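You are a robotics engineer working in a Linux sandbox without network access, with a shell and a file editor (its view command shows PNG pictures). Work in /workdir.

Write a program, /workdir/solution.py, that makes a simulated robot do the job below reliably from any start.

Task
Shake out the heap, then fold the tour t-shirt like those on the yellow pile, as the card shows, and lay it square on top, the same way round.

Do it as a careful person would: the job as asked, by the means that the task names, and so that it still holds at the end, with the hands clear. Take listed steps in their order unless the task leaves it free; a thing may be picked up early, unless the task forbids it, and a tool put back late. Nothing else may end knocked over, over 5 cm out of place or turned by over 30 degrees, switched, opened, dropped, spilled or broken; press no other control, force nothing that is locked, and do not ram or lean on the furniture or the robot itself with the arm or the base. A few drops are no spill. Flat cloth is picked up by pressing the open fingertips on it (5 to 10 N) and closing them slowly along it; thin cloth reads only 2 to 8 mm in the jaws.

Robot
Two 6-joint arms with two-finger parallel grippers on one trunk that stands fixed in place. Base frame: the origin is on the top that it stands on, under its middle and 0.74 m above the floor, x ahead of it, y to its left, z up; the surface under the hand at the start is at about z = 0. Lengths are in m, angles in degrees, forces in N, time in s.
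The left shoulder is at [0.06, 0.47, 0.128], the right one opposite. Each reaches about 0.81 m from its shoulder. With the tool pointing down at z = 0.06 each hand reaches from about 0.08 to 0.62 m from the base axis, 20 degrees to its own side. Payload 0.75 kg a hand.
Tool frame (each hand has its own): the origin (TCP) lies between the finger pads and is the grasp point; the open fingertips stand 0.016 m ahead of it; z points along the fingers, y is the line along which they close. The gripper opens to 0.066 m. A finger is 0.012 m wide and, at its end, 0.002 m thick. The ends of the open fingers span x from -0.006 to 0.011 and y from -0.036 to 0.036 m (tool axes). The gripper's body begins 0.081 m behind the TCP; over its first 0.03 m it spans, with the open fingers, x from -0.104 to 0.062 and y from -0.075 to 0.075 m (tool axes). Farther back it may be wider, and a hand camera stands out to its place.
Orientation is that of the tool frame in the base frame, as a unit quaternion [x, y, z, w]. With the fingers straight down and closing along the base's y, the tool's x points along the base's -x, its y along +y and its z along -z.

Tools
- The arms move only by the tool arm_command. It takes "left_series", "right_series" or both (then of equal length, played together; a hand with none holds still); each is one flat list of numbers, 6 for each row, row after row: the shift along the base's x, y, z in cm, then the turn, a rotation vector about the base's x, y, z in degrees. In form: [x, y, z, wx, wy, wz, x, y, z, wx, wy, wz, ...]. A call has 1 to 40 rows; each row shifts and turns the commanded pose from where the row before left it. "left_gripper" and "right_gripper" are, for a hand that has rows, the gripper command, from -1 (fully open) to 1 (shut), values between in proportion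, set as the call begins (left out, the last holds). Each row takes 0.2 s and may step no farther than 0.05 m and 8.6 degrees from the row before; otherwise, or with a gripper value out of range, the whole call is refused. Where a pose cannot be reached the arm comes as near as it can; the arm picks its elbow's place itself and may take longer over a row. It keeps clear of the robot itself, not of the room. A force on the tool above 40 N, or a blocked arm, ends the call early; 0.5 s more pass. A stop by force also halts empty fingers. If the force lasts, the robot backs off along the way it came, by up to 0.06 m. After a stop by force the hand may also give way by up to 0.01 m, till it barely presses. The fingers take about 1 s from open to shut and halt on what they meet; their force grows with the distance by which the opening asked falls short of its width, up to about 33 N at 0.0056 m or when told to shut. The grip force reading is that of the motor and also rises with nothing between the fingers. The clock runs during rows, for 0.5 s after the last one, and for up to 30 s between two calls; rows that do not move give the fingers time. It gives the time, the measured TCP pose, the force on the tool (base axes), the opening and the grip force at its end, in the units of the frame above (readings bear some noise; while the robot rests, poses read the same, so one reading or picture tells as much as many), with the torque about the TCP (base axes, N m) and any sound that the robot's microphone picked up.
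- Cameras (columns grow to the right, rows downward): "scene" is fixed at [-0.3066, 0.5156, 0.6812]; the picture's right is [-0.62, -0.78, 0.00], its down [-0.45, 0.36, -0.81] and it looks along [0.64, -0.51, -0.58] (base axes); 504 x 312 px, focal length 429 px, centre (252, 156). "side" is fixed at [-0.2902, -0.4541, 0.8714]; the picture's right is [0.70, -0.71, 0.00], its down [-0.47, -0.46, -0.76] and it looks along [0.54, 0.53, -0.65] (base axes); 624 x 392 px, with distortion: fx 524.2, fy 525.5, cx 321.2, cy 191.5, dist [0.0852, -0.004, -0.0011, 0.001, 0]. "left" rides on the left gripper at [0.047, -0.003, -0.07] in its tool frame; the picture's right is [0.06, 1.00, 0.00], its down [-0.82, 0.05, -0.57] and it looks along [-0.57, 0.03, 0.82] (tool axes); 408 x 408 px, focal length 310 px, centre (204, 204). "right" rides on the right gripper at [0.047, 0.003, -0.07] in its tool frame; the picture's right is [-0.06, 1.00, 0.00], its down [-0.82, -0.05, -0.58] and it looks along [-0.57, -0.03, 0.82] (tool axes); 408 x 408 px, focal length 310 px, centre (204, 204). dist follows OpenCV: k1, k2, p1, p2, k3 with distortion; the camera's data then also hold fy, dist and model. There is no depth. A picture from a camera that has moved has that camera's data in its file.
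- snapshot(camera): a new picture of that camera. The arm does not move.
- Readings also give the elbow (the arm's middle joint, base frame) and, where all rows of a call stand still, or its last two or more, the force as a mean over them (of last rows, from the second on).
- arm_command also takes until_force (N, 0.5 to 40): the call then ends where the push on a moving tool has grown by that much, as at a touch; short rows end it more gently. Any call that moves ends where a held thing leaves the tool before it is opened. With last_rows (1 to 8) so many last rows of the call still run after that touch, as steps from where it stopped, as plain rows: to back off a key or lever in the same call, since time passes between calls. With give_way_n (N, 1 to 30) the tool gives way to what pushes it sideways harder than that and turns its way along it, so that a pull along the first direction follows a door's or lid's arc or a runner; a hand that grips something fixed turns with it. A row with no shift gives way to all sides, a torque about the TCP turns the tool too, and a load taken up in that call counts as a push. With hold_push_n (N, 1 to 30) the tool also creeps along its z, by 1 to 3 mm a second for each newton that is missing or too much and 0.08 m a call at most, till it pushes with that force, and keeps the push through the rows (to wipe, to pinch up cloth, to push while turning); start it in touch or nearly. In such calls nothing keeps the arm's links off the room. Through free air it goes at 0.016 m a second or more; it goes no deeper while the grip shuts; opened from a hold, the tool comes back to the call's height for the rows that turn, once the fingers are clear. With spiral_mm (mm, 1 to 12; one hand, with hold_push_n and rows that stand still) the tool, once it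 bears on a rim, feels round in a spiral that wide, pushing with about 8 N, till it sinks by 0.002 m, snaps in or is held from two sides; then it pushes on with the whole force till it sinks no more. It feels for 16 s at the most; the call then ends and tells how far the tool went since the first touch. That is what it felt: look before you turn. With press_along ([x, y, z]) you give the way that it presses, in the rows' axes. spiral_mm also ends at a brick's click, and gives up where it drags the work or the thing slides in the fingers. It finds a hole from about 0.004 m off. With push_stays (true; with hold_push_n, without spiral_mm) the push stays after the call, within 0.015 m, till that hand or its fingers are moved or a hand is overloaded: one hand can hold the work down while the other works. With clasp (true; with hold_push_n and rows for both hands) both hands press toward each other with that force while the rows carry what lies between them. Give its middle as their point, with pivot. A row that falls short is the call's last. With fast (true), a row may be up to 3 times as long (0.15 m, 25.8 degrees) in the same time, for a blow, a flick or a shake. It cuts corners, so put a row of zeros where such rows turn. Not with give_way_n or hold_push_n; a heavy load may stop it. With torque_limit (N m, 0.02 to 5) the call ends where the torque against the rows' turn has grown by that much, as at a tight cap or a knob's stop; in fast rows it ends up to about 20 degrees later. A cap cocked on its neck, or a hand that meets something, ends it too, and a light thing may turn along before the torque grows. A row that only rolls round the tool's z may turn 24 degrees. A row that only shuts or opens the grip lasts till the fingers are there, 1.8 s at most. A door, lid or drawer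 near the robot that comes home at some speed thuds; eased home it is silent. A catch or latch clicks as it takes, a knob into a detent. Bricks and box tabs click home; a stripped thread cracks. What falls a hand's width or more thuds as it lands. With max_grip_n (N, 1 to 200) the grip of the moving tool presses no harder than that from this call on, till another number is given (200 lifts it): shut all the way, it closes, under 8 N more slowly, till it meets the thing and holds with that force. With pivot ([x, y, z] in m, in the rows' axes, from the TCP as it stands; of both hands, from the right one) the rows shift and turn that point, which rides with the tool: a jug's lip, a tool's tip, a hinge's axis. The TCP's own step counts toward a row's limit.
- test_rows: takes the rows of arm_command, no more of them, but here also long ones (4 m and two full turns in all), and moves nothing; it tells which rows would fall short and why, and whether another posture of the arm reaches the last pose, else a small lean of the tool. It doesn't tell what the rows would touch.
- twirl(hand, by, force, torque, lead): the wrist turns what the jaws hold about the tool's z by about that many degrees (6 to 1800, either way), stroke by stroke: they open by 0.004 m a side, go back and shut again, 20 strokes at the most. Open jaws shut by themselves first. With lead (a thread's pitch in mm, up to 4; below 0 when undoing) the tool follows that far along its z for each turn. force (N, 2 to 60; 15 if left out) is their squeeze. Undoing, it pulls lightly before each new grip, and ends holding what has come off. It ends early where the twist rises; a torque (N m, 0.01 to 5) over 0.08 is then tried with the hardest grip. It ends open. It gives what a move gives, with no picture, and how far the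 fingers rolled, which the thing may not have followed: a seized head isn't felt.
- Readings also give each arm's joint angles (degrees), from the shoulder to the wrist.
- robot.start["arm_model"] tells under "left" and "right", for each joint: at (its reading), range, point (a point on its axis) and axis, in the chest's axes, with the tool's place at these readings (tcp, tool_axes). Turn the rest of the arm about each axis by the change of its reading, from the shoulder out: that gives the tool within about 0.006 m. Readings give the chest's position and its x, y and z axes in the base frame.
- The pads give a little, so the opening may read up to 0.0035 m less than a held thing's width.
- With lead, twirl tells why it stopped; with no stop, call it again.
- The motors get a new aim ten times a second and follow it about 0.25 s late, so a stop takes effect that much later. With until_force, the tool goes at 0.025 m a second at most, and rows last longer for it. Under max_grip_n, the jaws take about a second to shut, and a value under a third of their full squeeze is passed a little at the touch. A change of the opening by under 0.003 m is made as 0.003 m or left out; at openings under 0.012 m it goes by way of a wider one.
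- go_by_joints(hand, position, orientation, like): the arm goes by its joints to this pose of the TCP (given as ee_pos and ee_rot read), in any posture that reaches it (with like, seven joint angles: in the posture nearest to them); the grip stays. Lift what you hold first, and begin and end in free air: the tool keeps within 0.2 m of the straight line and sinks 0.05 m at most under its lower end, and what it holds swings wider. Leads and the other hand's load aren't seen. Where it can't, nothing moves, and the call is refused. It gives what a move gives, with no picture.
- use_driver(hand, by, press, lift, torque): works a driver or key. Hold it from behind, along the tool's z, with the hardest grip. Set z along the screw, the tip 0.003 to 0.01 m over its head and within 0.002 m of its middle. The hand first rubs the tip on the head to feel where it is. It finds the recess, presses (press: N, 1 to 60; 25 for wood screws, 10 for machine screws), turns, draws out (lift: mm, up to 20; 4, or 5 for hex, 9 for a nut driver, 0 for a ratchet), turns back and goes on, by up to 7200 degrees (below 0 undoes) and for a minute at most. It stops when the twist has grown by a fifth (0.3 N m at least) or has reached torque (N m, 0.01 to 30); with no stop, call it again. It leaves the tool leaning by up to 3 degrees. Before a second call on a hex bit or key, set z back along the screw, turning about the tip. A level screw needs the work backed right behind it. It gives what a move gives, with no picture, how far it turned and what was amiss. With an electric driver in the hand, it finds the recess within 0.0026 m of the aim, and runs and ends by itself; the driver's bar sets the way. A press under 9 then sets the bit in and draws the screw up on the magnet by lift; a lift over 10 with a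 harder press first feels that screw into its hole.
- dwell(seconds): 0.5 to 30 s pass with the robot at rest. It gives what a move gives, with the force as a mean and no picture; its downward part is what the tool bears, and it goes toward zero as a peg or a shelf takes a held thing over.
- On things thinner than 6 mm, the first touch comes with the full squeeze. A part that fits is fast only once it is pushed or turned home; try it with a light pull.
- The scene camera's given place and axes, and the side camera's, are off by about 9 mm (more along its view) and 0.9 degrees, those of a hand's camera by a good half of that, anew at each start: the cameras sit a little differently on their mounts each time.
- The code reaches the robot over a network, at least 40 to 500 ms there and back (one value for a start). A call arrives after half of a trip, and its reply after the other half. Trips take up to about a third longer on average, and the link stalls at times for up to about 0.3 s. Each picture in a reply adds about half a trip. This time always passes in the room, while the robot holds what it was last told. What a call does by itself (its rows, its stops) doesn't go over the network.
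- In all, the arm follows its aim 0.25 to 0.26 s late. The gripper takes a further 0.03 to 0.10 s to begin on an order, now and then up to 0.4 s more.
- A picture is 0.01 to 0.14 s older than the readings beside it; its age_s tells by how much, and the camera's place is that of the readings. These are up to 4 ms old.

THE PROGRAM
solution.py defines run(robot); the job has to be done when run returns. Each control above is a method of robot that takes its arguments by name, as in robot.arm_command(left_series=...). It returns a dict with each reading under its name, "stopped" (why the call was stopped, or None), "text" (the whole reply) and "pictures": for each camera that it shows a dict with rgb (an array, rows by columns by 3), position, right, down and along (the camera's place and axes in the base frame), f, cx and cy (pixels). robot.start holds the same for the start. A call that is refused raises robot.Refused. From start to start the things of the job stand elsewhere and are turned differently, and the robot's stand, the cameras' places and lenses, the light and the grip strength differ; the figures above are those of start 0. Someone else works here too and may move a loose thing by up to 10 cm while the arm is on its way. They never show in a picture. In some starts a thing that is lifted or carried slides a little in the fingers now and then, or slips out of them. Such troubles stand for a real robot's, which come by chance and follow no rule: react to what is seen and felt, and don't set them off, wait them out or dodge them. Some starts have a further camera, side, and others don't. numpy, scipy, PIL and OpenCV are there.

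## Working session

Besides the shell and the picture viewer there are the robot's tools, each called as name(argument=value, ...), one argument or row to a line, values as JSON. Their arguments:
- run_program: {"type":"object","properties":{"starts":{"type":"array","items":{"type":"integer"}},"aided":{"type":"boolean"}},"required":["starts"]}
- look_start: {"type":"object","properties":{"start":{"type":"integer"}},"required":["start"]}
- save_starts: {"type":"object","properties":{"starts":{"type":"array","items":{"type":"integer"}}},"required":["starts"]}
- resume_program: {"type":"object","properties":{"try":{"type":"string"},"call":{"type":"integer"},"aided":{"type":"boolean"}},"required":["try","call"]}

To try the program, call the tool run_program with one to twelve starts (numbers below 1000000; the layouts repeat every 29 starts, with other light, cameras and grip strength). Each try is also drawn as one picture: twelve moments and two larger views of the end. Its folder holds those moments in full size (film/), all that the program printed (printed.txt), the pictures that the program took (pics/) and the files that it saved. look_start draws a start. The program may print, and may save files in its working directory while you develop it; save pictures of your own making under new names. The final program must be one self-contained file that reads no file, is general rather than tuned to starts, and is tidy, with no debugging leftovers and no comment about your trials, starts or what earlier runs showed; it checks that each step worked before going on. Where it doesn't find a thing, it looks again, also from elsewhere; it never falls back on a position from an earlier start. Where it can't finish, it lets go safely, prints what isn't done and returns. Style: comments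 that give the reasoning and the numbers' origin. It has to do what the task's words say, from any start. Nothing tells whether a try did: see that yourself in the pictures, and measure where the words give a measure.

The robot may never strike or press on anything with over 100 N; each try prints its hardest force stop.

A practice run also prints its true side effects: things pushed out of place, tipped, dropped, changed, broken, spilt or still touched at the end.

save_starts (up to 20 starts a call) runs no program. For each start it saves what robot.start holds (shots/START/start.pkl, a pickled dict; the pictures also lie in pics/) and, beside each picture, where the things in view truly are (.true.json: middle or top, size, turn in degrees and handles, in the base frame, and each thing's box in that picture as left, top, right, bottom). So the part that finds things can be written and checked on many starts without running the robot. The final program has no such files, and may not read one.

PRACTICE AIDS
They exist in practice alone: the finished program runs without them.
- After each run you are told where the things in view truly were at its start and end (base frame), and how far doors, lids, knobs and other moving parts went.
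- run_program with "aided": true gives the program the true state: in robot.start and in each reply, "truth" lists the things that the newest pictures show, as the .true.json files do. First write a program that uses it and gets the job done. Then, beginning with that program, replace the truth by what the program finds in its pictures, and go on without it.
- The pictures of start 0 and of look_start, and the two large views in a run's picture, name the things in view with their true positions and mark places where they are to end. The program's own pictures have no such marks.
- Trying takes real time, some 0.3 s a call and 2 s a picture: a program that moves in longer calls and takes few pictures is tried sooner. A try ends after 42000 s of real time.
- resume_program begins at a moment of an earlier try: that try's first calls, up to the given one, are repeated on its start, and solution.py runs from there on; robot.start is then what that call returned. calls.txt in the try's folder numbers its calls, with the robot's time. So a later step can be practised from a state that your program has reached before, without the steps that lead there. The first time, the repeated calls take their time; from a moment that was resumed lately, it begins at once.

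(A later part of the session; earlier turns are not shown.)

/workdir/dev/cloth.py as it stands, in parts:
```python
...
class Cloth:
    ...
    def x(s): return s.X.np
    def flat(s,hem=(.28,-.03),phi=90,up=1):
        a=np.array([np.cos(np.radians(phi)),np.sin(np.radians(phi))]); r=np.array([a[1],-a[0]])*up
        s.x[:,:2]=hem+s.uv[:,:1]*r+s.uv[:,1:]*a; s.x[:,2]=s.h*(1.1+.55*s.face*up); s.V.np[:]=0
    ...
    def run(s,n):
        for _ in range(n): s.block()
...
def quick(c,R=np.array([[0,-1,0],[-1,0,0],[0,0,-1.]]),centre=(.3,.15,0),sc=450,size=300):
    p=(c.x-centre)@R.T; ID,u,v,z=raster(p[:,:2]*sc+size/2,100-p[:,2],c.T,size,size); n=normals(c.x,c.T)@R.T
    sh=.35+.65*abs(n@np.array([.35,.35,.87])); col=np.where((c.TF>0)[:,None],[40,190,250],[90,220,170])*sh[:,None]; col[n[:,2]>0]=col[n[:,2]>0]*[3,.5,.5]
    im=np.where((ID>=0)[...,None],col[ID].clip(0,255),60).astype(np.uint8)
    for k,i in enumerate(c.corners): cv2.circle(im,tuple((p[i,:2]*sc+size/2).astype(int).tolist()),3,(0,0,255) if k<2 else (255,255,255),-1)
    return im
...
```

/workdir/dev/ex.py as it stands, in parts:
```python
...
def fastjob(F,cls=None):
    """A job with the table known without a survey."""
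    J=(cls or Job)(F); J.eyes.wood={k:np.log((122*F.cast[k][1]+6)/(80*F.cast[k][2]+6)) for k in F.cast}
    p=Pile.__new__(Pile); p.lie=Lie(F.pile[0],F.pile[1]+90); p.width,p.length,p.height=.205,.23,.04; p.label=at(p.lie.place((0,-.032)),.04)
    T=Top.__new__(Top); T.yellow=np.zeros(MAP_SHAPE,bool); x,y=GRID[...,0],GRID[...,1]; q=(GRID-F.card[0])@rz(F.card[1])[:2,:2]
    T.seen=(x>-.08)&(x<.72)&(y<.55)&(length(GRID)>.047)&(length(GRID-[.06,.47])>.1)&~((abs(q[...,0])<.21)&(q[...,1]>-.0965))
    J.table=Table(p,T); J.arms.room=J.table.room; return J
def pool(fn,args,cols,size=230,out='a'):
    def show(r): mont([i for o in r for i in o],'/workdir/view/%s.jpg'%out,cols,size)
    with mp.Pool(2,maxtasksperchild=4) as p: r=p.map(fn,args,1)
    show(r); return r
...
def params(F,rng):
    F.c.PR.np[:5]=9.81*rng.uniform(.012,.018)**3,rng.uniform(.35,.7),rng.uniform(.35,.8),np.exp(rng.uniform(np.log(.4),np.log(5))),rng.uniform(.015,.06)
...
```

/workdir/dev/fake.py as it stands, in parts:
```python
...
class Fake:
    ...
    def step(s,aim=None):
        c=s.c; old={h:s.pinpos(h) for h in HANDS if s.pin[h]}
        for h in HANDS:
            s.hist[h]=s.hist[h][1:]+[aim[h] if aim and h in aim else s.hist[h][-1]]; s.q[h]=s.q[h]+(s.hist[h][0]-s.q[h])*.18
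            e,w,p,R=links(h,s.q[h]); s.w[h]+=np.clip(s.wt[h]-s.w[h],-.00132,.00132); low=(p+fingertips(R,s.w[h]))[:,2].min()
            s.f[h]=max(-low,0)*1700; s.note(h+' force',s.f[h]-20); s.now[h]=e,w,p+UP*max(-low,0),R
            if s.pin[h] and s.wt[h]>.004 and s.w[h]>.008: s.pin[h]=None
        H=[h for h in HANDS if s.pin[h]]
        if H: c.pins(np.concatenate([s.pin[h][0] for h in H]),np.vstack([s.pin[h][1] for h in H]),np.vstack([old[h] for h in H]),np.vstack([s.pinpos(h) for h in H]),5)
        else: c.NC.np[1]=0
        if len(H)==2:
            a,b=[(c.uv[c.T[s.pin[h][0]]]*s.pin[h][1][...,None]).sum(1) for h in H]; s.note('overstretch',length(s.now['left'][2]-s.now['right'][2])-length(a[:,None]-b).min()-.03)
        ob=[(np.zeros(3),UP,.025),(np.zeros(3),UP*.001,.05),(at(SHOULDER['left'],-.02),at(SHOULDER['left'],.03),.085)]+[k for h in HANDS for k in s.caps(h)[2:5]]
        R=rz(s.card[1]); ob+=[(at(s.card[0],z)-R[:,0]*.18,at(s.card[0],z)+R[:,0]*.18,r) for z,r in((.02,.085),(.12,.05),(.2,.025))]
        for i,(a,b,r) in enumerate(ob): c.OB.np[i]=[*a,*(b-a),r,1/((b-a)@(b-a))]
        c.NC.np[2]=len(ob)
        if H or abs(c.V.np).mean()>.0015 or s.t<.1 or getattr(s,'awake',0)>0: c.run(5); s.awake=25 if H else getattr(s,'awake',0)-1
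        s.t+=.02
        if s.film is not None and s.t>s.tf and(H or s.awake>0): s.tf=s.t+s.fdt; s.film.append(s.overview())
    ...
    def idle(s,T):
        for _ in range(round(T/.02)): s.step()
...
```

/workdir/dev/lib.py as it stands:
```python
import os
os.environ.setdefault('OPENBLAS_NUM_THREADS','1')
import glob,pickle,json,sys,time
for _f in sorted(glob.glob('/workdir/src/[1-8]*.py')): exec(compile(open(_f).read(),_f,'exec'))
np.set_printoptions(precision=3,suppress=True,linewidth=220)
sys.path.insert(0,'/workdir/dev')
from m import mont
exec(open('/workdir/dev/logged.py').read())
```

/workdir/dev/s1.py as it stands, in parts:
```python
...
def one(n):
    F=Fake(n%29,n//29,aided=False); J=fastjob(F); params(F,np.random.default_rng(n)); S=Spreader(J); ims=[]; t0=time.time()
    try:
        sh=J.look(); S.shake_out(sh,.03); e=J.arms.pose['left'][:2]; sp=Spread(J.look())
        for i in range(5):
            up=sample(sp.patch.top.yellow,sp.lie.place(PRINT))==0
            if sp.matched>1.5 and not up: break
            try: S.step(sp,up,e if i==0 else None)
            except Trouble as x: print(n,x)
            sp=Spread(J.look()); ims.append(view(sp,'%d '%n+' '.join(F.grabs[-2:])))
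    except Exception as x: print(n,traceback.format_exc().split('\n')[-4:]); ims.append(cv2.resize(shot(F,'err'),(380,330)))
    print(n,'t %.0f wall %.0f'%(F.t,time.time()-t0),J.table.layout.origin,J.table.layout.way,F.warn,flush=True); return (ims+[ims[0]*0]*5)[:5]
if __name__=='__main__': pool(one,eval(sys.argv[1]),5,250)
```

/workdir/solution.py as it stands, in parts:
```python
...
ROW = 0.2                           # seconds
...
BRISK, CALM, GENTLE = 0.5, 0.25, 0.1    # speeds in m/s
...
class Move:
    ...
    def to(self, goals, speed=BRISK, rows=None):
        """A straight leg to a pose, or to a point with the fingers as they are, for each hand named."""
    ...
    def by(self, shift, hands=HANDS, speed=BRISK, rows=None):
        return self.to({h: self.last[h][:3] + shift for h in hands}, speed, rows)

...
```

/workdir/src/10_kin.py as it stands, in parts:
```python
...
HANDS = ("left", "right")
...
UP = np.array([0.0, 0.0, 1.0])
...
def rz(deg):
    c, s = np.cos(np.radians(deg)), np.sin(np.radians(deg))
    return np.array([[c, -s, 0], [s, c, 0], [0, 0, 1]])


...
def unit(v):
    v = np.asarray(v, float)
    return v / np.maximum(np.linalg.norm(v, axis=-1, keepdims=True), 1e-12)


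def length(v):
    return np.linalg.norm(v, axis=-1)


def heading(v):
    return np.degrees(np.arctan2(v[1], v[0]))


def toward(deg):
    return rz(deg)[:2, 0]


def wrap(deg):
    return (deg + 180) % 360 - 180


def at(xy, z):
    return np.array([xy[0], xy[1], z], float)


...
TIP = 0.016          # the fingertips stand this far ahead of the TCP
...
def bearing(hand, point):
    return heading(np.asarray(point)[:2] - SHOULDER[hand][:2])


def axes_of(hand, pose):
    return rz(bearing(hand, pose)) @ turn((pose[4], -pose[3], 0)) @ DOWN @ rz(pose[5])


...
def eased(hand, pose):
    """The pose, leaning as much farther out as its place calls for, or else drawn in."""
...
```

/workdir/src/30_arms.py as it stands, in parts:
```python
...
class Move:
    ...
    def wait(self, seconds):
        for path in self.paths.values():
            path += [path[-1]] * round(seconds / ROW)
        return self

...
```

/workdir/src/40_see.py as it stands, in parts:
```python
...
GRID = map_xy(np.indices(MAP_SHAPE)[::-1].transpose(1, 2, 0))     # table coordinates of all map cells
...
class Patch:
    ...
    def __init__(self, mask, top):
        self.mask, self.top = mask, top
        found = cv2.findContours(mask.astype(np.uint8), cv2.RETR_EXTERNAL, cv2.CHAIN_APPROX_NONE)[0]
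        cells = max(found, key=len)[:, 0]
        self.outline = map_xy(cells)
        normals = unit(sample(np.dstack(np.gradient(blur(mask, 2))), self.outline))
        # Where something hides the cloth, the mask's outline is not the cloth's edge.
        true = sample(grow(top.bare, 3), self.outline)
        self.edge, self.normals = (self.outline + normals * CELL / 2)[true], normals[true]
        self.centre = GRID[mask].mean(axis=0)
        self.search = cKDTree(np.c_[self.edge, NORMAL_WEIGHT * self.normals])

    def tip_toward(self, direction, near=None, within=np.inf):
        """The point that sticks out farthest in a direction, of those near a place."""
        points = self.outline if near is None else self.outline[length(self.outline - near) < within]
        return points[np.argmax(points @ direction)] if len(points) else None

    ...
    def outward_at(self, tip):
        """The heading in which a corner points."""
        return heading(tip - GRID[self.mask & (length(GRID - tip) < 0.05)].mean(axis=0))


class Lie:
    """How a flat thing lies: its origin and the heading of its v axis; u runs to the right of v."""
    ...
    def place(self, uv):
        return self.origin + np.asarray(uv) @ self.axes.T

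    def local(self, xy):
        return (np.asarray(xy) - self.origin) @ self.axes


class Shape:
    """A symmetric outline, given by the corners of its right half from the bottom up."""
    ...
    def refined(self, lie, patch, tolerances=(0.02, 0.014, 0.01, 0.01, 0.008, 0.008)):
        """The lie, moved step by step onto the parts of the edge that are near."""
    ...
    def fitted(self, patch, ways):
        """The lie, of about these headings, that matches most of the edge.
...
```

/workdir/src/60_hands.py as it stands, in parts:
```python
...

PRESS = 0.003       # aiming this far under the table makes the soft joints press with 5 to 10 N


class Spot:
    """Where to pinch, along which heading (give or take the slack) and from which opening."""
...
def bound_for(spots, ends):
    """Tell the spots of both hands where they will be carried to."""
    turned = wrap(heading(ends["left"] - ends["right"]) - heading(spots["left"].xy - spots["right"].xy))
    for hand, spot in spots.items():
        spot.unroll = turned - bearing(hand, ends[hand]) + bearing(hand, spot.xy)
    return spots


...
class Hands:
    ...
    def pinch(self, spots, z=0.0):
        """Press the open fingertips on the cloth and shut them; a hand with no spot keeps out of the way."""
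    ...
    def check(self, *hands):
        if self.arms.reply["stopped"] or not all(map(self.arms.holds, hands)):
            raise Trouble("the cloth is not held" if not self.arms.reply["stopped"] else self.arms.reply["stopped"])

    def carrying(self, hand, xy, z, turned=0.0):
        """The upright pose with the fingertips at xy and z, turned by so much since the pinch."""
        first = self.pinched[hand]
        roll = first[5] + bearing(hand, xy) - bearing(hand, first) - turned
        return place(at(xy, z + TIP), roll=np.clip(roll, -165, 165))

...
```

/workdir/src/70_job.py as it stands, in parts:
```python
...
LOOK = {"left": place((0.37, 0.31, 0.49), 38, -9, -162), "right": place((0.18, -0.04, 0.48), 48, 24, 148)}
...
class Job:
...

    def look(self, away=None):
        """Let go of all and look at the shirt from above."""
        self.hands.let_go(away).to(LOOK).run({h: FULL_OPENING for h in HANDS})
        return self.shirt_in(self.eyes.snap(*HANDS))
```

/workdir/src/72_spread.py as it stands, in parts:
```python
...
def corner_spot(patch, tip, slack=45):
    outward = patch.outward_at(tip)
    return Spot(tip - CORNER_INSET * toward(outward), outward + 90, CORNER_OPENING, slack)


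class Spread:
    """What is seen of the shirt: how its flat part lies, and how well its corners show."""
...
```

View /workdir/view/a.jpg

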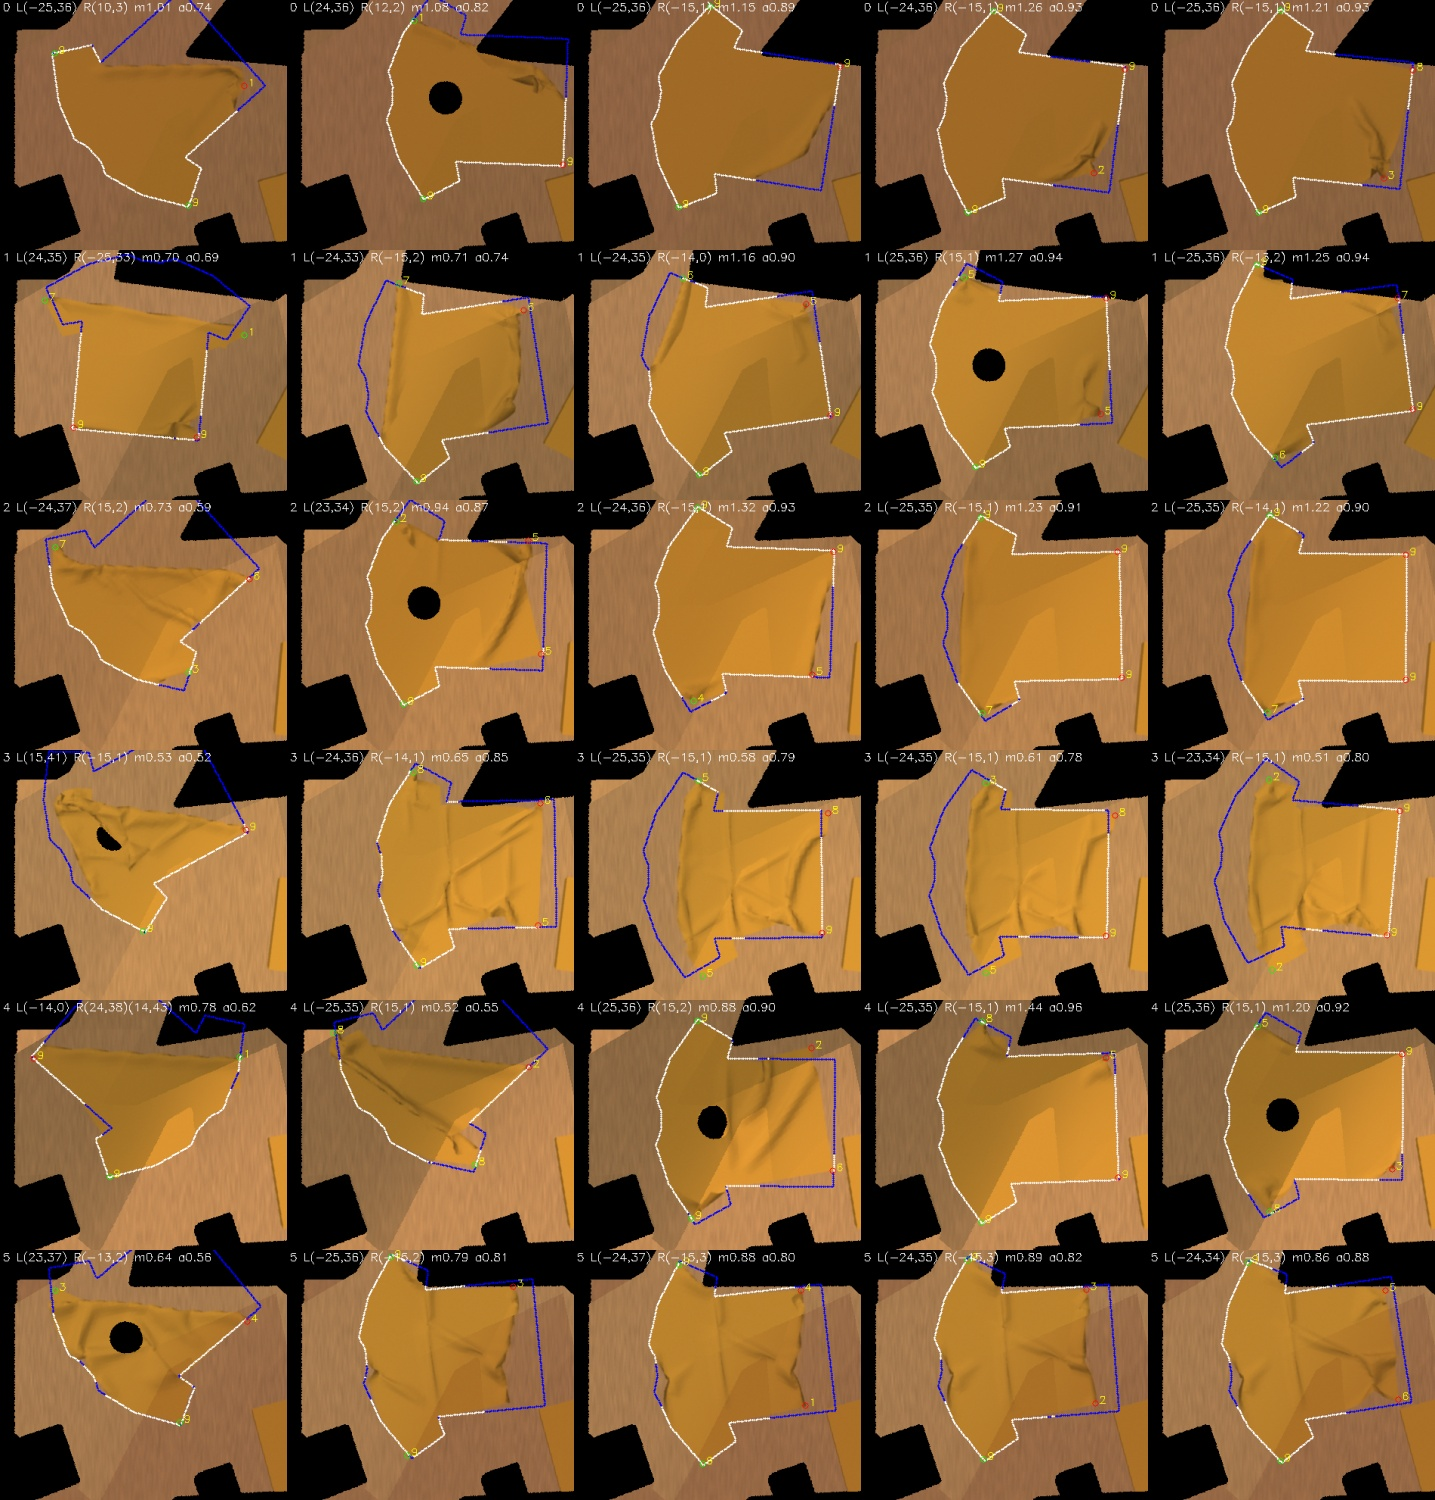

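```bash
cd /workdir; python3 - <<'E'
p='/workdir/src/60_hands.py'; s=open(p).read()
i=s.index('    def carrying(')
s=s[:i]+'''    def carrying(self, hand, xy, z, turned=0.0, lean=(0.0, 0.0)):
        """The pose with the fingertips at xy and z, turned by so much since the pinch.

        lean is the way in which the fingers point, seen from above, times their angle from upright.
        """
        first = self.pinched[hand]
        roll = np.clip(first[5] + bearing(hand, xy) - bearing(hand, first) - turned, -165, 165)
        pose = eased(hand, place(at(xy, z + TIP), *(lean @ rz(bearing(hand, xy))[:2, :2]), roll))
        pose[:3] += TIP * (-UP - axes_of(hand, pose)[:, 2])
        return pose

    def pair(self, centre, way, span, z, tilt=0.0, lean=(0.0, 0.0)):
        """Poses for both hands, the left one lying toward way from the right one and higher by tilt."""
        turned = wrap(way - heading(self.held["left"] - self.held["right"]))
        return {h: self.carrying(h, centre + k * span * toward(way), z + k * tilt, turned, lean)
                for h, k in zip(HANDS, (0.5, -0.5))}

    def let_go(self):
        """Open a little, let the cloth sink out of the jaws and draw the fingers back off it."""
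        arms = self.arms
        low = [h for h in HANDS if arms.pose[h][2] < 0.14 or arms.opening[h] == 0]
        if low:
            move = arms.move().wait(ROW)
            move.to({h: arms.pose[h][:3] - 0.05 * axes_of(h, arms.pose[h])[:, 2] for h in low}, rows=2)
            move.by(UP * 0.07, low, rows=1).run({h: max(arms.opening[h], RELEASE) for h in low})
'''
s=s.replace('''5 to 10 N
''','''5 to 10 N
RELEASE = 0.03      # wider open, low fingers would drag the cloth apart
''',1)
open(p,'w').write(s)
p='/workdir/src/70_job.py'; s=open(p).read()
s=s.replace('def look(self, away=None):','def look(self):').replace('self.hands.let_go(away).to(LOOK)','self.hands.let_go()\n        self.arms.move().to(LOOK)')
open(p,'w').write(s)
p='/workdir/src/40_see.py'; s=open(p).read()
s=s.replace('''        return heading(tip - GRID[self.mask & (length(GRID - tip) < 0.05)].mean(axis=0))''','''        near = length(self.points - tip)
        return heading(tip - self.points[near < near.min() + 0.05].mean(axis=0))''').replace('''        self.centre = GRID[mask].mean(axis=0)
''','''        self.points = GRID[mask]
        self.centre = self.points.mean(axis=0)
''')
open(p,'w').write(s)
E
cat > src/74_fold.py <<'E'
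# ----------------------------------------------------------------- folding

TAPER = 0.010       # like the shirts on the pile, each side is folded in this much more at the hem
SIDE_LOOP = 0.004   # cloth that a fold's rounding takes up
HEM_LOOP = 0.008
HEM_SHORT = 0.012   # the hem is to end this far below the collar, so that it can't show
COLLAR_Y = 0.15     # the right hand can pinch the bundle up to here
FOLD_LEAN, HEM_LEAN, STACK_LEAN = 30, 20, 45
SIDE_PINCH, HEM_PINCH, BUNDLE_PINCH = "corner", "edge", "edge"


def edge_spot(point, outward, grip, slack=15):
    """A pinch across an edge: one fingertip 6 mm outside it, the other by grip inside."""
    return Spot(point - toward(outward) * (grip - 0.006) / 2, outward, grip + 0.006, slack)


class Folder:
    """Folds the flat shirt as the card shows."""

    def __init__(self, job):
        self.job, self.arms, self.hands, self.table = job, job.arms, job.hands, job.table
        self.half = self.table.pile.width / 2
        self.strip = Shape([(self.half - TAPER, 0), (self.half, 0.455), (0.063, SHIRT_LENGTH), (0.025, 0.459)])

    def half_at(self, v):
        return self.half - TAPER * (1 - v / SHIRT_LENGTH)

    def fold_side(self, lie, patch, side):
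        """Take hem corner and sleeve tip, and carry them in an arc to their mirror images in the fold."""
        spots, ends = {}, {}
        for hand in HANDS:
            tip = patch.tip_toward(lie.axes @ (OUTWARD[hand] * (side, 1)), lie.place(CORNER[hand] * (side, 1)), 0.1)
            spots[hand] = corner_spot(patch, tip)
            u, v = lie.local(spots[hand].xy)
            if hand == "right" and SIDE_PINCH == "edge":
                spots[hand] = edge_spot(tip + lie.axes[:, 1] * 0.02, lie.way - 90 * side, 0.028, 30)
                u, v = lie.local(tip) + (-0.028 * side, 0.02)
            ends[hand] = lie.place((side * (2 * self.half_at(v) + SIDE_LOOP) - u, v))
        self.hands.pinch(spots)
        move = self.arms.move()
        for angle in np.linspace(0, np.pi, 9)[1:]:
            made, goals = (1 - np.cos(angle)) / 2, {}
            for hand, spot in spots.items():
                way = ends[hand] - spot.xy
                z = (0.36 * length(way) + 0.008) * np.sin(angle) + 0.012 * angle / np.pi
                goals[hand] = self.hands.carrying(hand, spot.xy + made * way, z, lean=-unit(way) * FOLD_LEAN * made)
            move.to(goals, rows=1)
        move.run()
        self.hands.check(*HANDS)

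    def end_spots(self, lie, v, outward, kind, grip, left_side):
        """Spots near both corners of an end of the strip, and the points that the fingertips will hold."""
        spots, held = {}, {}
        for hand, side in zip(HANDS, (left_side, -left_side)):
            half = self.half_at(v) if outward < 0 else self.half
            if kind == "edge":
                spots[hand] = edge_spot(lie.place((side * (half - 0.024), v)), lie.way + 90 - 90 * outward, grip, 30)
                held[hand] = np.array([side * (half - 0.024), v - outward * grip])
            elif kind == "side":
                spots[hand] = edge_spot(lie.place((side * half, v - outward * 0.6 * grip)), lie.way - 90 * side, 0.036, 30)
                held[hand] = np.array([side * (half - 0.036), v - outward * 0.6 * grip])
            else:
                held[hand] = np.array([side * (half - 0.4 * grip), v - outward * 0.5 * grip])
                spots[hand] = Spot(lie.place(held[hand]), heading(lie.axes @ (side, -outward)), 1.3 * grip, 30)
        return spots, held

    def fold_hem(self, lie):
        """Draw the strip back by its hem till the right hand can reach the collar, then fold it in half."""
        hands = self.hands
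        spots, held = self.end_spots(lie, 0, -1, HEM_PINCH, 0.032, -1)
        hands.pinch(spots)
        grip, span, way = held["left"][1], length(held["left"] - held["right"]), lie.way + 90
        # Dragged from 0.2 m up, the strip hangs in a chain line that is 0.11 m shorter on the map than it is long.
        top = SHIRT_LENGTH - (lie.place((0, SHIRT_LENGTH))[1] - COLLAR_Y) / lie.axes[1, 1]
        back, last = top - (SHIRT_LENGTH - grip) + 0.11, top - HEM_SHORT - grip
        fold = top - SHIRT_LENGTH / 2

        def pair(v, z, lean=0.0):
            return hands.pair(lie.place((0, v)), way, span, z, lean=-lean * lie.axes[:, 1])

        move = self.arms.move().to(pair(grip, 0.06), CALM).to(pair(0.3 * back, 0.17), CALM).to(pair(back, 0.2), CALM)
        move.wait(ROW).to(pair(fold, 0.19), CALM)
        for angle in np.linspace(0, np.pi / 2, 8)[1:]:
            move.to(pair(fold + (last - fold) * np.sin(angle)**1.3, 0.018 + 0.172 * np.cos(angle)**1.3,
                         HEM_LEAN * np.sin(angle)), rows=1)
        move.run()
        hands.check(*HANDS)
        return Lie(lie.place((0, top)), lie.way)

    def bundle_in(self, patch, guess):
        """The bundle's lie, from the middle of its collar edge, and its length."""
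        v = guess.local(patch.points)[:, 1]
        top, bottom = np.percentile(v, (99.7, 0.5))
        shape = Shape([(self.half - TAPER / 2, bottom - top), (self.half, -0.017), (0.063, 0), (0.025, -0.013)])
        return shape.fitted(patch, [guess.way + a for a in range(-12, 13, 4)]), top - bottom

    def stack(self, lie, size):
        """Lift the bundle by its collar end, and lay it on the pile fold first, which turns it over."""
        hands, pile = self.hands, self.table.pile
        spots, held = self.end_spots(lie, -0.008, 1, BUNDLE_PINCH, 0.05, 1)
        hanging, span = size + held["left"][1], length(held["left"] - held["right"])
        first, last = -size / 2 - 0.015, size / 2 + held["left"][1]
        hands.pinch(bound_for(spots, {h: pile.lie.place((-held[h][0], last)) for h in HANDS}))

        def over_pile(v, z, lean):
            return hands.pair(pile.lie.place((0, v)), pile.lie.way + 90, span, pile.height + z, lean=-lean * pile.lie.axes[:, 1])

        move = self.arms.move()
        for v, z in ((0.0, 0.05), (-0.35, 0.7 * hanging), (-0.7, hanging + 0.09)):
            move.to(hands.pair(lie.place((0, held["left"][1] + v * hanging)), lie.way - 90, span, z), CALM)
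        move.to(over_pile(0.08, hanging + 0.06, 0), CALM).run()
        hands.check(*HANDS)
        move = self.arms.move().to(over_pile(first, hanging + 0.03, STACK_LEAN), CALM)
        move.to(over_pile(first, hanging - 0.012, STACK_LEAN), rows=1)
        for made in np.linspace(0, 1, 9)[1:]:
            move.to(over_pile(first + made * (last - first), 0.022 + (hanging - 0.034) * (1 - made)**0.9, STACK_LEAN), rows=1)
        move.run()
        hands.check(*HANDS)
E
cat > dev/f1.py <<'E'
from ex import *
import lib
def one(a):
    n,V=a if isinstance(a,tuple) else (a,{}); old={k:getattr(lib,k) for k in V}; vars(lib).update(V)
    F=Fake(n%29,n//29,aided=False,flat=((.27,-.05),90,1)); J=fastjob(F); L=J.table.layout; F.c.flat(L.origin,L.way,-1); F.c.run(20); params(F,np.random.default_rng(n)); D=Folder(J); ims=[]; t0=time.time()
    def rec(t): ims.append(cv2.resize(quick(F.c,centre=(*F.c.x[:,:2].mean(0),0),sc=420,size=240),(240,240))); cv2.putText(ims[-1],'%d %s'%(n,t),(2,12),0,.42,(255,255,255),1)
    try:
        sp=Spread(J.look()); lie,patch=sp.lie,sp.patch
        for side in(1,-1):
            D.fold_side(lie,patch,side); patch=J.look(); lie=(SHIRT if side>0 else D.strip).refined(lie,patch); uv=lie.local(patch.points); rec('hem %.0f top %.0f'%tuple(1e3*(side*uv[abs(uv[:,1]-v)<.02,0]).max() for v in(.03,.42)))
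        g=D.fold_hem(lie); patch=J.look(); lie,size=D.bundle_in(patch,g); x=lie.local(F.c.x[:,:2]); rec('len %.0f off %.0f hem %.0f'%(size*1e3,g.local(lie.origin)[1]*1e3,1e3*x[F.c.uv[:,1]<.001,1].mean()))
        D.stack(lie,size); rec('held'); J.hands.let_go(); F.idle(.5); x=J.table.pile.lie.local(F.c.x[:,:2])*1e3; rec('u %.0f %.0f v %.0f %.0f z %.0f'%(x[:,0].min(),x[:,0].max(),x[:,1].min(),x[:,1].max(),F.c.x[:,2].max()*1e3))
    except Exception as x: print(n,traceback.format_exc().split('\n')[-4:]); rec('err')
    print(n,'t %.0f wall %.0f'%(F.t,time.time()-t0),F.warn,F.grabs[-4:],flush=True); vars(lib).update(old); return (ims+[ims[0]*0]*5)[:5]
if __name__=='__main__': pool(one,eval(sys.argv[1]),10,190)
E
cd dev; time python3 f1.py "[0,1,2,3]+[(n,dict(SIDE_PINCH='edge',HEM_PINCH='corner',BUNDLE_PINCH='corner')) for n in (4,5,6,8)]+[(n,dict(HEM_PINCH='side',BUNDLE_PINCH='side')) for n in (11,18,21,28)]"
```

```text
1 ['  File "/workdir/src/60_hands.py", line 75, in check', '    raise Trouble("the cloth is not held" if not self.arms.reply["stopped"] else self.arms.reply["stopped"])', 'lib.Trouble: the cloth is not held', '']
1 t 31 wall 5 {'overstretch': (0.015, 7.8)} ['R(-16,3)', 'L(25,36)', 'R(15,1)', 'R(-10,2)']
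0 ['  File "/workdir/src/60_hands.py", line 61, in pinch', '    raise Trouble("the cloth is out of reach")', 'lib.Trouble: the cloth is out of reach', '']
0 t 40 wall 8 {'overstretch': (0.014, 7.6)} ['L(25,35)', 'R(15,1)', 'L(7,3)', 'R(-10,2)']
2 t 52 wall 14 {'overstretch': (0.016, 6.5)} ['L(7,1)', 'R(-7,2)', 'L(-13,4)', 'R(7,40)(8,3)']
3 t 53 wall 15 {'overstretch': (0.016, 6.6)} ['L(8,2)', 'R(-8,2)', 'L(-14,3)', 'R(12,4)(10,43)(3,43)']
4 t 57 wall 16 {'overstretch': (0.203, 48.5), 'right jump': (294.734, 50.5), 'right short': (0.132, 48.1), 'right limit': (39.496, 48.1), 'right own base': (0.077, 52.1), 'arms': (0.002, 50.9)} ['L(9,1)', 'R(-12,0)', 'L(-9,3)', 'R(10,4)(10,45)']
5 t 53 wall 14 {'overstretch': (0.035, 47.3)} ['L(9,1)', 'R(-11,0)', 'L(-10,3)', 'R(9,4)']
6 t 53 wall 14 {'overstretch': (0.037, 47.0)} ['L(9,1)', 'R(-11,0)', 'L(-10,1)', 'R(10,4)']
8 t 56 wall 15 {} ['L(10,1)', 'R(-10,0)', 'L(-11,2)', 'R(7,46)(11,4)']
11 ['  File "/workdir/src/60_hands.py", line 75, in check', '    raise Trouble("the cloth is not held" if not self.arms.reply["stopped"] else self.arms.reply["stopped"])', 'lib.Trouble: the cloth is not held', '']
11 t 41 wall 10 {'overstretch': (0.016, 5.6), 'arms': (0.018, 25.2)} ['R(14,1)', 'L(8,1)', 'R(-10,1)', 'R(10,1)(7,45)']
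18 t 50 wall 15 {'overstretch': (0.016, 6.7), 'arms': (0.016, 25.2)} ['L(9,1)', 'R(-11,1)', 'L(-9,2)', 'R(11,5)(8,45)']
21 t 50 wall 14 {'overstretch': (0.015, 6.9), 'arms': (0.015, 25.4)} ['L(8,1)', 'R(-11,2)', 'L(-11,2)', 'R(9,2)(7,45)']
28 t 50 wall 15 {'overstretch': (0.017, 6.7), 'arms': (0.023, 25.0)} ['L(7,1)', 'R(-11,2)', 'L(-12,3)', 'R(8,45)(9,3)']
real	1m25.498s
user	2m39.492s
sys	0m0.712s
```

View /workdir/view/a.jpg

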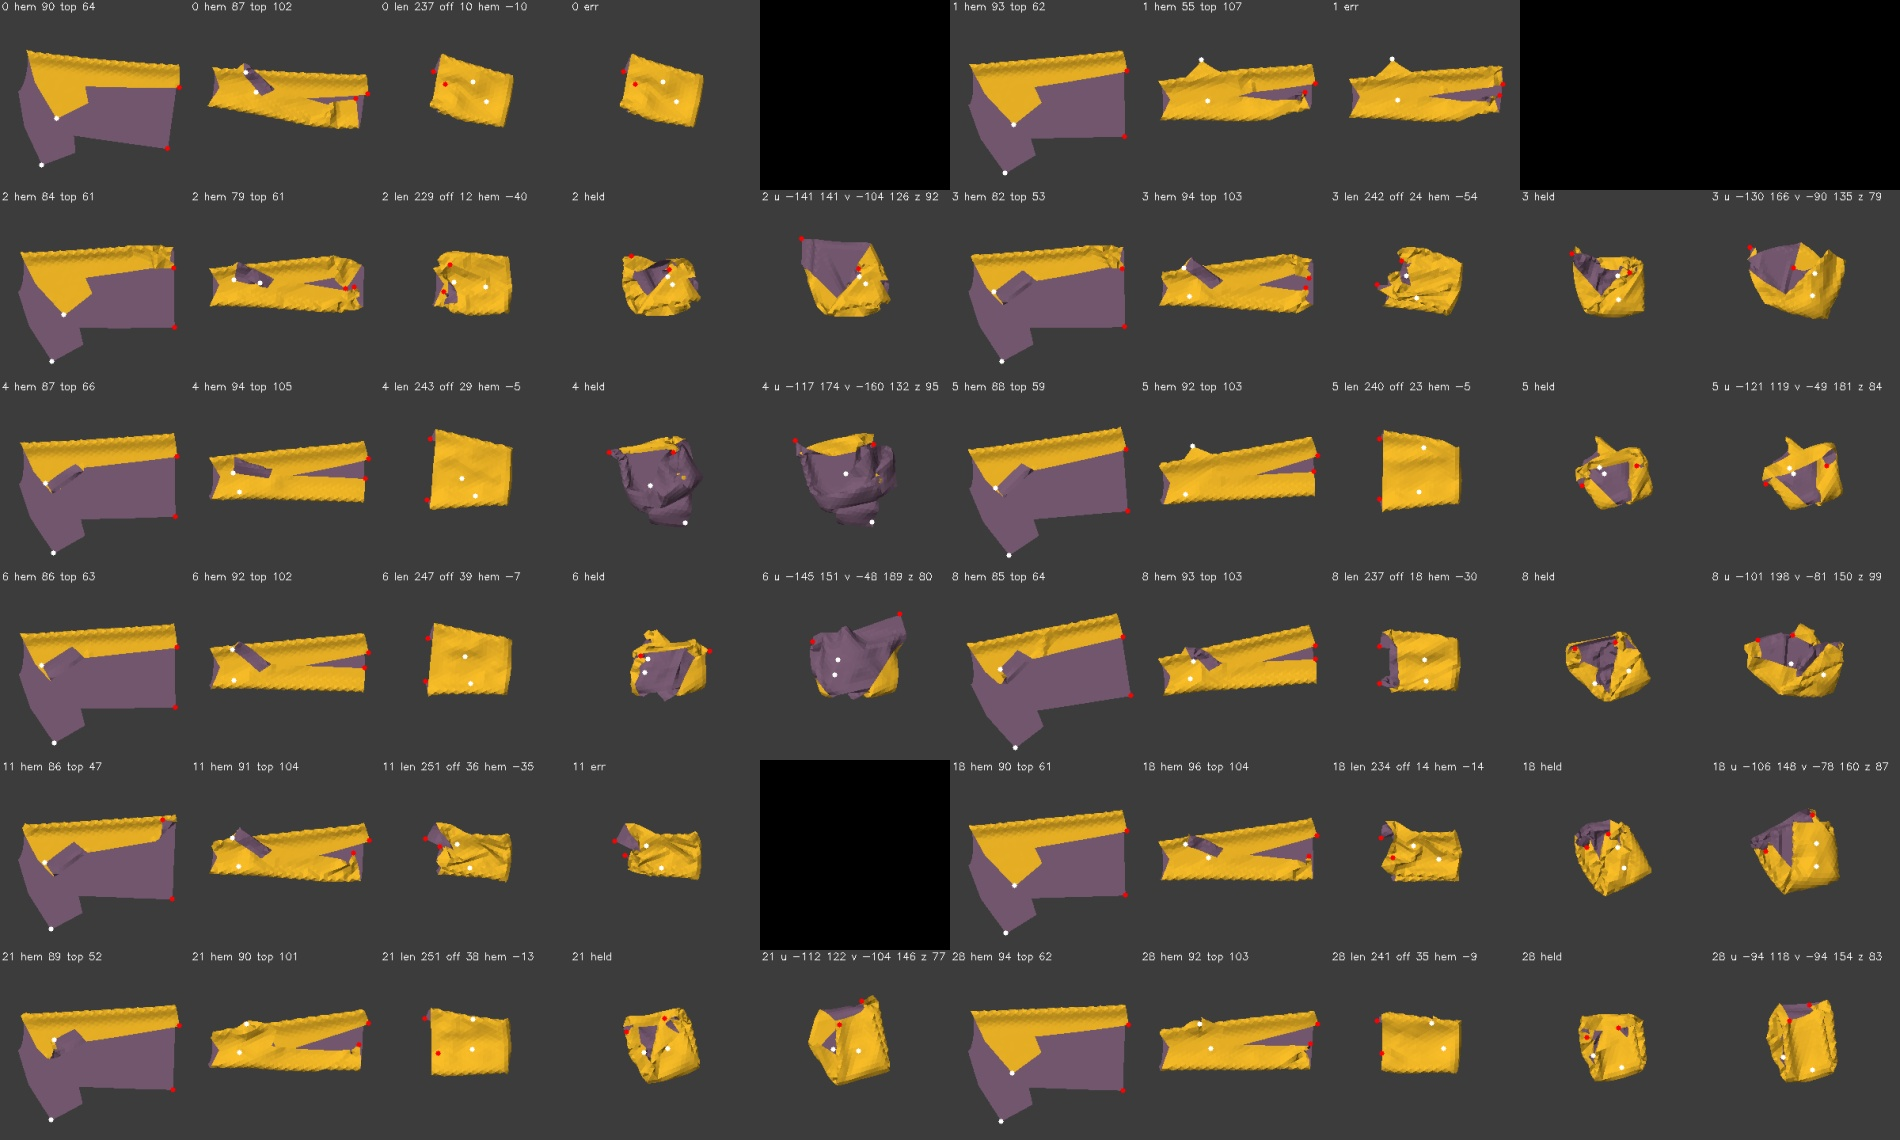

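```bash
cd /workdir/dev; cat > d1.py <<'E'
from ex import *
n=1
F=Fake(n,aided=False,flat=((.27,-.05),90,1)); J=fastjob(F); L=J.table.layout; F.c.flat(L.origin,L.way,-1); F.c.run(20); D=Folder(J)
sp=Spread(J.look()); print(L.origin,L.way,sp.lie.origin,sp.lie.way,sp.matched)
st=F.step; k=[0]
def step(a=None):
    st(a); k[0]+=1
    if k[0]%15==0 and F.t>5: print('%.1f'%F.t,L.local(F.c.x[F.c.corners,:2]).round(3).tolist(),L.local(F.now['left'][2][:2]),F.now['left'][2][2].round(3))
F.step=step
D.fold_side(sp.lie,sp.patch,1); J.hands.let_go()
E
python3 d1.py
```

```text
[ 0.305 -0.065] 94 [ 0.305 -0.065] 94.09384118201008 1.7412563184194374
5.1 [[0.168, 0.0], [-0.168, 0.0], [-0.271, 0.365], [0.271, 0.365]] [0.227 0.363] 0.17
5.4 [[0.168, 0.0], [-0.168, 0.0], [-0.271, 0.365], [0.271, 0.365]] [0.246 0.362] 0.126
5.7 [[0.168, 0.0], [-0.168, 0.0], [-0.271, 0.365], [0.271, 0.365]] [0.254 0.361] 0.073
6.0 [[0.168, 0.0], [-0.168, 0.0], [-0.271, 0.365], [0.271, 0.365]] [0.254 0.361] 0.025
6.3 [[0.168, 0.0], [-0.168, 0.0], [-0.271, 0.365], [0.271, 0.365]] [0.254 0.361] 0.016
6.6 [[0.168, 0.0], [-0.168, 0.0], [-0.271, 0.365], [0.271, 0.365]] [0.254 0.361] 0.016
6.9 [[0.166, -0.003], [-0.168, 0.0], [-0.271, 0.365], [0.271, 0.365]] [0.254 0.361] 0.016
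7.2 [[0.161, -0.009], [-0.168, 0.0], [-0.268, 0.366], [0.272, 0.366]] [0.254 0.361] 0.016
7.5 [[0.158, -0.014], [-0.171, 0.002], [-0.261, 0.367], [0.268, 0.373]] [0.254 0.361] 0.016
7.8 [[0.158, -0.015], [-0.171, 0.002], [-0.261, 0.367], [0.268, 0.373]] [0.253 0.361] 0.016
8.1 [[0.159, -0.012], [-0.171, 0.002], [-0.261, 0.367], [0.25, 0.369]] [0.23 0.36] 0.072
8.4 [[0.145, -0.001], [-0.171, 0.002], [-0.26, 0.368], [0.188, 0.371]] [0.169 0.359] 0.121
8.7 [[0.107, -0.013], [-0.172, 0.003], [-0.26, 0.369], [0.102, 0.37]] [0.082 0.358] 0.135
9.0 [[0.075, -0.014], [-0.172, 0.003], [-0.26, 0.369], [0.023, 0.371]] [0.002 0.359] 0.11
9.3 [[0.046, -0.015], [-0.172, 0.003], [-0.26, 0.369], [-0.018, 0.37]] [-0.043  0.359] 0.057
9.6 [[0.035, -0.013], [-0.172, 0.003], [-0.26, 0.369], [-0.035, 0.37]] [-0.055  0.36 ] 0.028
9.9 [[0.037, -0.013], [-0.172, 0.003], [-0.26, 0.369], [-0.039, 0.368]] [-0.056  0.36 ] 0.026
10.2 [[0.021, -0.018], [-0.172, 0.003], [-0.26, 0.369], [-0.117, 0.335]] [-0.056  0.36 ] 0.026
10.5 [[0.022, -0.017], [-0.172, 0.003], [-0.26, 0.369], [-0.117, 0.334]] [-0.067  0.36 ] 0.047
10.8 [[0.022, -0.017], [-0.172, 0.003], [-0.26, 0.369], [-0.117, 0.334]] [-0.077  0.358] 0.104
11.1 [[0.022, -0.017], [-0.172, 0.003], [-0.26, 0.369], [-0.117, 0.334]] [-0.081  0.361] 0.137
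```

```bash
cd /workdir/dev; python3 - <<'E'
p='fake.py'; s=open(p).read()
s=s.replace("if s.pin[h] and s.wt[h]>.004 and s.w[h]>.008: s.pin[h]=None","if s.pin[h] and s.wt[h]>.004 and s.w[h]>.012: s.pin[h]=None; s.damp=12")
s=s.replace("        if H or abs(c.V.np)","""        if getattr(s,'damp',0)>0:
            s.damp-=1; v=c.V.np; v*=np.minimum(1,.12/(length(v)+1e-9))[:,None]; c.PR.np[5]=0
            if not H:
                for _ in range(4): c.run(1); v*=np.minimum(1,.12/(length(v)+1e-9))[:,None]
                c.run(1); s.t+=.02; s.awake=25; return
        if H or abs(c.V.np)""")
open(p,'w').write(s)
E
time python3 f1.py "[0,1,2,3]+[(n,dict(SIDE_PINCH='edge',HEM_PINCH='corner',BUNDLE_PINCH='corner')) for n in (4,5,6,8)]+[(n,dict(HEM_PINCH='side',BUNDLE_PINCH='side')) for n in (11,18,21,28)]"
```

```text
0 ['  File "/workdir/src/60_hands.py", line 61, in pinch', '    raise Trouble("the cloth is out of reach")', 'lib.Trouble: the cloth is out of reach', '']
0 t 40 wall 9 {'overstretch': (0.014, 7.6)} ['L(25,35)', 'R(15,1)', 'L(10,2)', 'R(-10,2)']
2 ['  File "/workdir/src/60_hands.py", line 75, in check', '    raise Trouble("the cloth is not held" if not self.arms.reply["stopped"] else self.arms.reply["stopped"])', 'lib.Trouble: the cloth is not held', '']
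2 t 28 wall 5 {'overstretch': (0.016, 6.5)} ['R(-14,1)', 'L(24,36)', 'R(15,1)', 'L(7,2)']
1 t 53 wall 15 {'overstretch': (0.015, 7.8)} ['L(5,2)', 'R(-10,2)', 'L(-11,1)', 'R(6,43)(8,4)']
3 t 53 wall 16 {'overstretch': (0.016, 6.6)} ['L(7,2)', 'R(-7,1)', 'L(-13,3)', 'R(-14,44)(7,41)']
4 t 57 wall 17 {'overstretch': (0.186, 48.5), 'right jump': (147.859, 48.9), 'right short': (0.118, 48.3), 'right limit': (35.318, 48.3), 'right own base': (0.083, 51.7)} ['L(9,1)', 'R(-12,0)', 'L(-10,4)', 'R(9,3)(10,45)']
5 t 53 wall 15 {'overstretch': (0.033, 47.3)} ['L(9,1)', 'R(-11,0)', 'L(-11,3)', 'R(8,45)(10,4)']
6 t 53 wall 15 {'overstretch': (0.036, 47.0)} ['L(9,1)', 'R(-11,0)', 'L(-10,3)', 'R(9,3)']
11 ['  File "/workdir/src/60_hands.py", line 75, in check', '    raise Trouble("the cloth is not held" if not self.arms.reply["stopped"] else self.arms.reply["stopped"])', 'lib.Trouble: the cloth is not held', '']
11 t 41 wall 10 {'overstretch': (0.016, 5.6), 'arms': (0.019, 25.2)} ['R(14,1)', 'L(8,1)', 'R(-11,1)', 'L(-12,3)']
8 t 56 wall 15 {'overstretch': (0.03, 50.8)} ['L(9,1)', 'R(-10,0)', 'L(-10,2)', 'R(10,4)(8,45)']
18 ['  File "/workdir/src/60_hands.py", line 75, in check', '    raise Trouble("the cloth is not held" if not self.arms.reply["stopped"] else self.arms.reply["stopped"])', 'lib.Trouble: the cloth is not held', '']
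18 t 41 wall 9 {'overstretch': (0.016, 6.7), 'arms': (0.016, 25.2)} ['R(15,1)', 'L(9,1)', 'R(-11,1)', 'L(-6,46)(-4,2)(-14,5)']
21 t 51 wall 15 {'overstretch': (0.015, 6.9), 'arms': (0.012, 25.4)} ['L(8,1)', 'R(-11,2)', 'L(-12,3)', 'R(7,46)(3,2)(12,1)']
28 ['  File "/workdir/src/60_hands.py", line 75, in check', '    raise Trouble("the cloth is not held" if not self.arms.reply["stopped"] else self.arms.reply["stopped"])', 'lib.Trouble: the cloth is not held', '']
28 t 41 wall 9 {'overstretch': (0.017, 6.7), 'arms': (0.015, 25.2)} ['R(15,1)', 'L(11,2)', 'R(-11,2)', 'R(8,44)(7,4)(15,5)']
real	1m19.113s
user	2m34.397s
sys	0m0.824s
```

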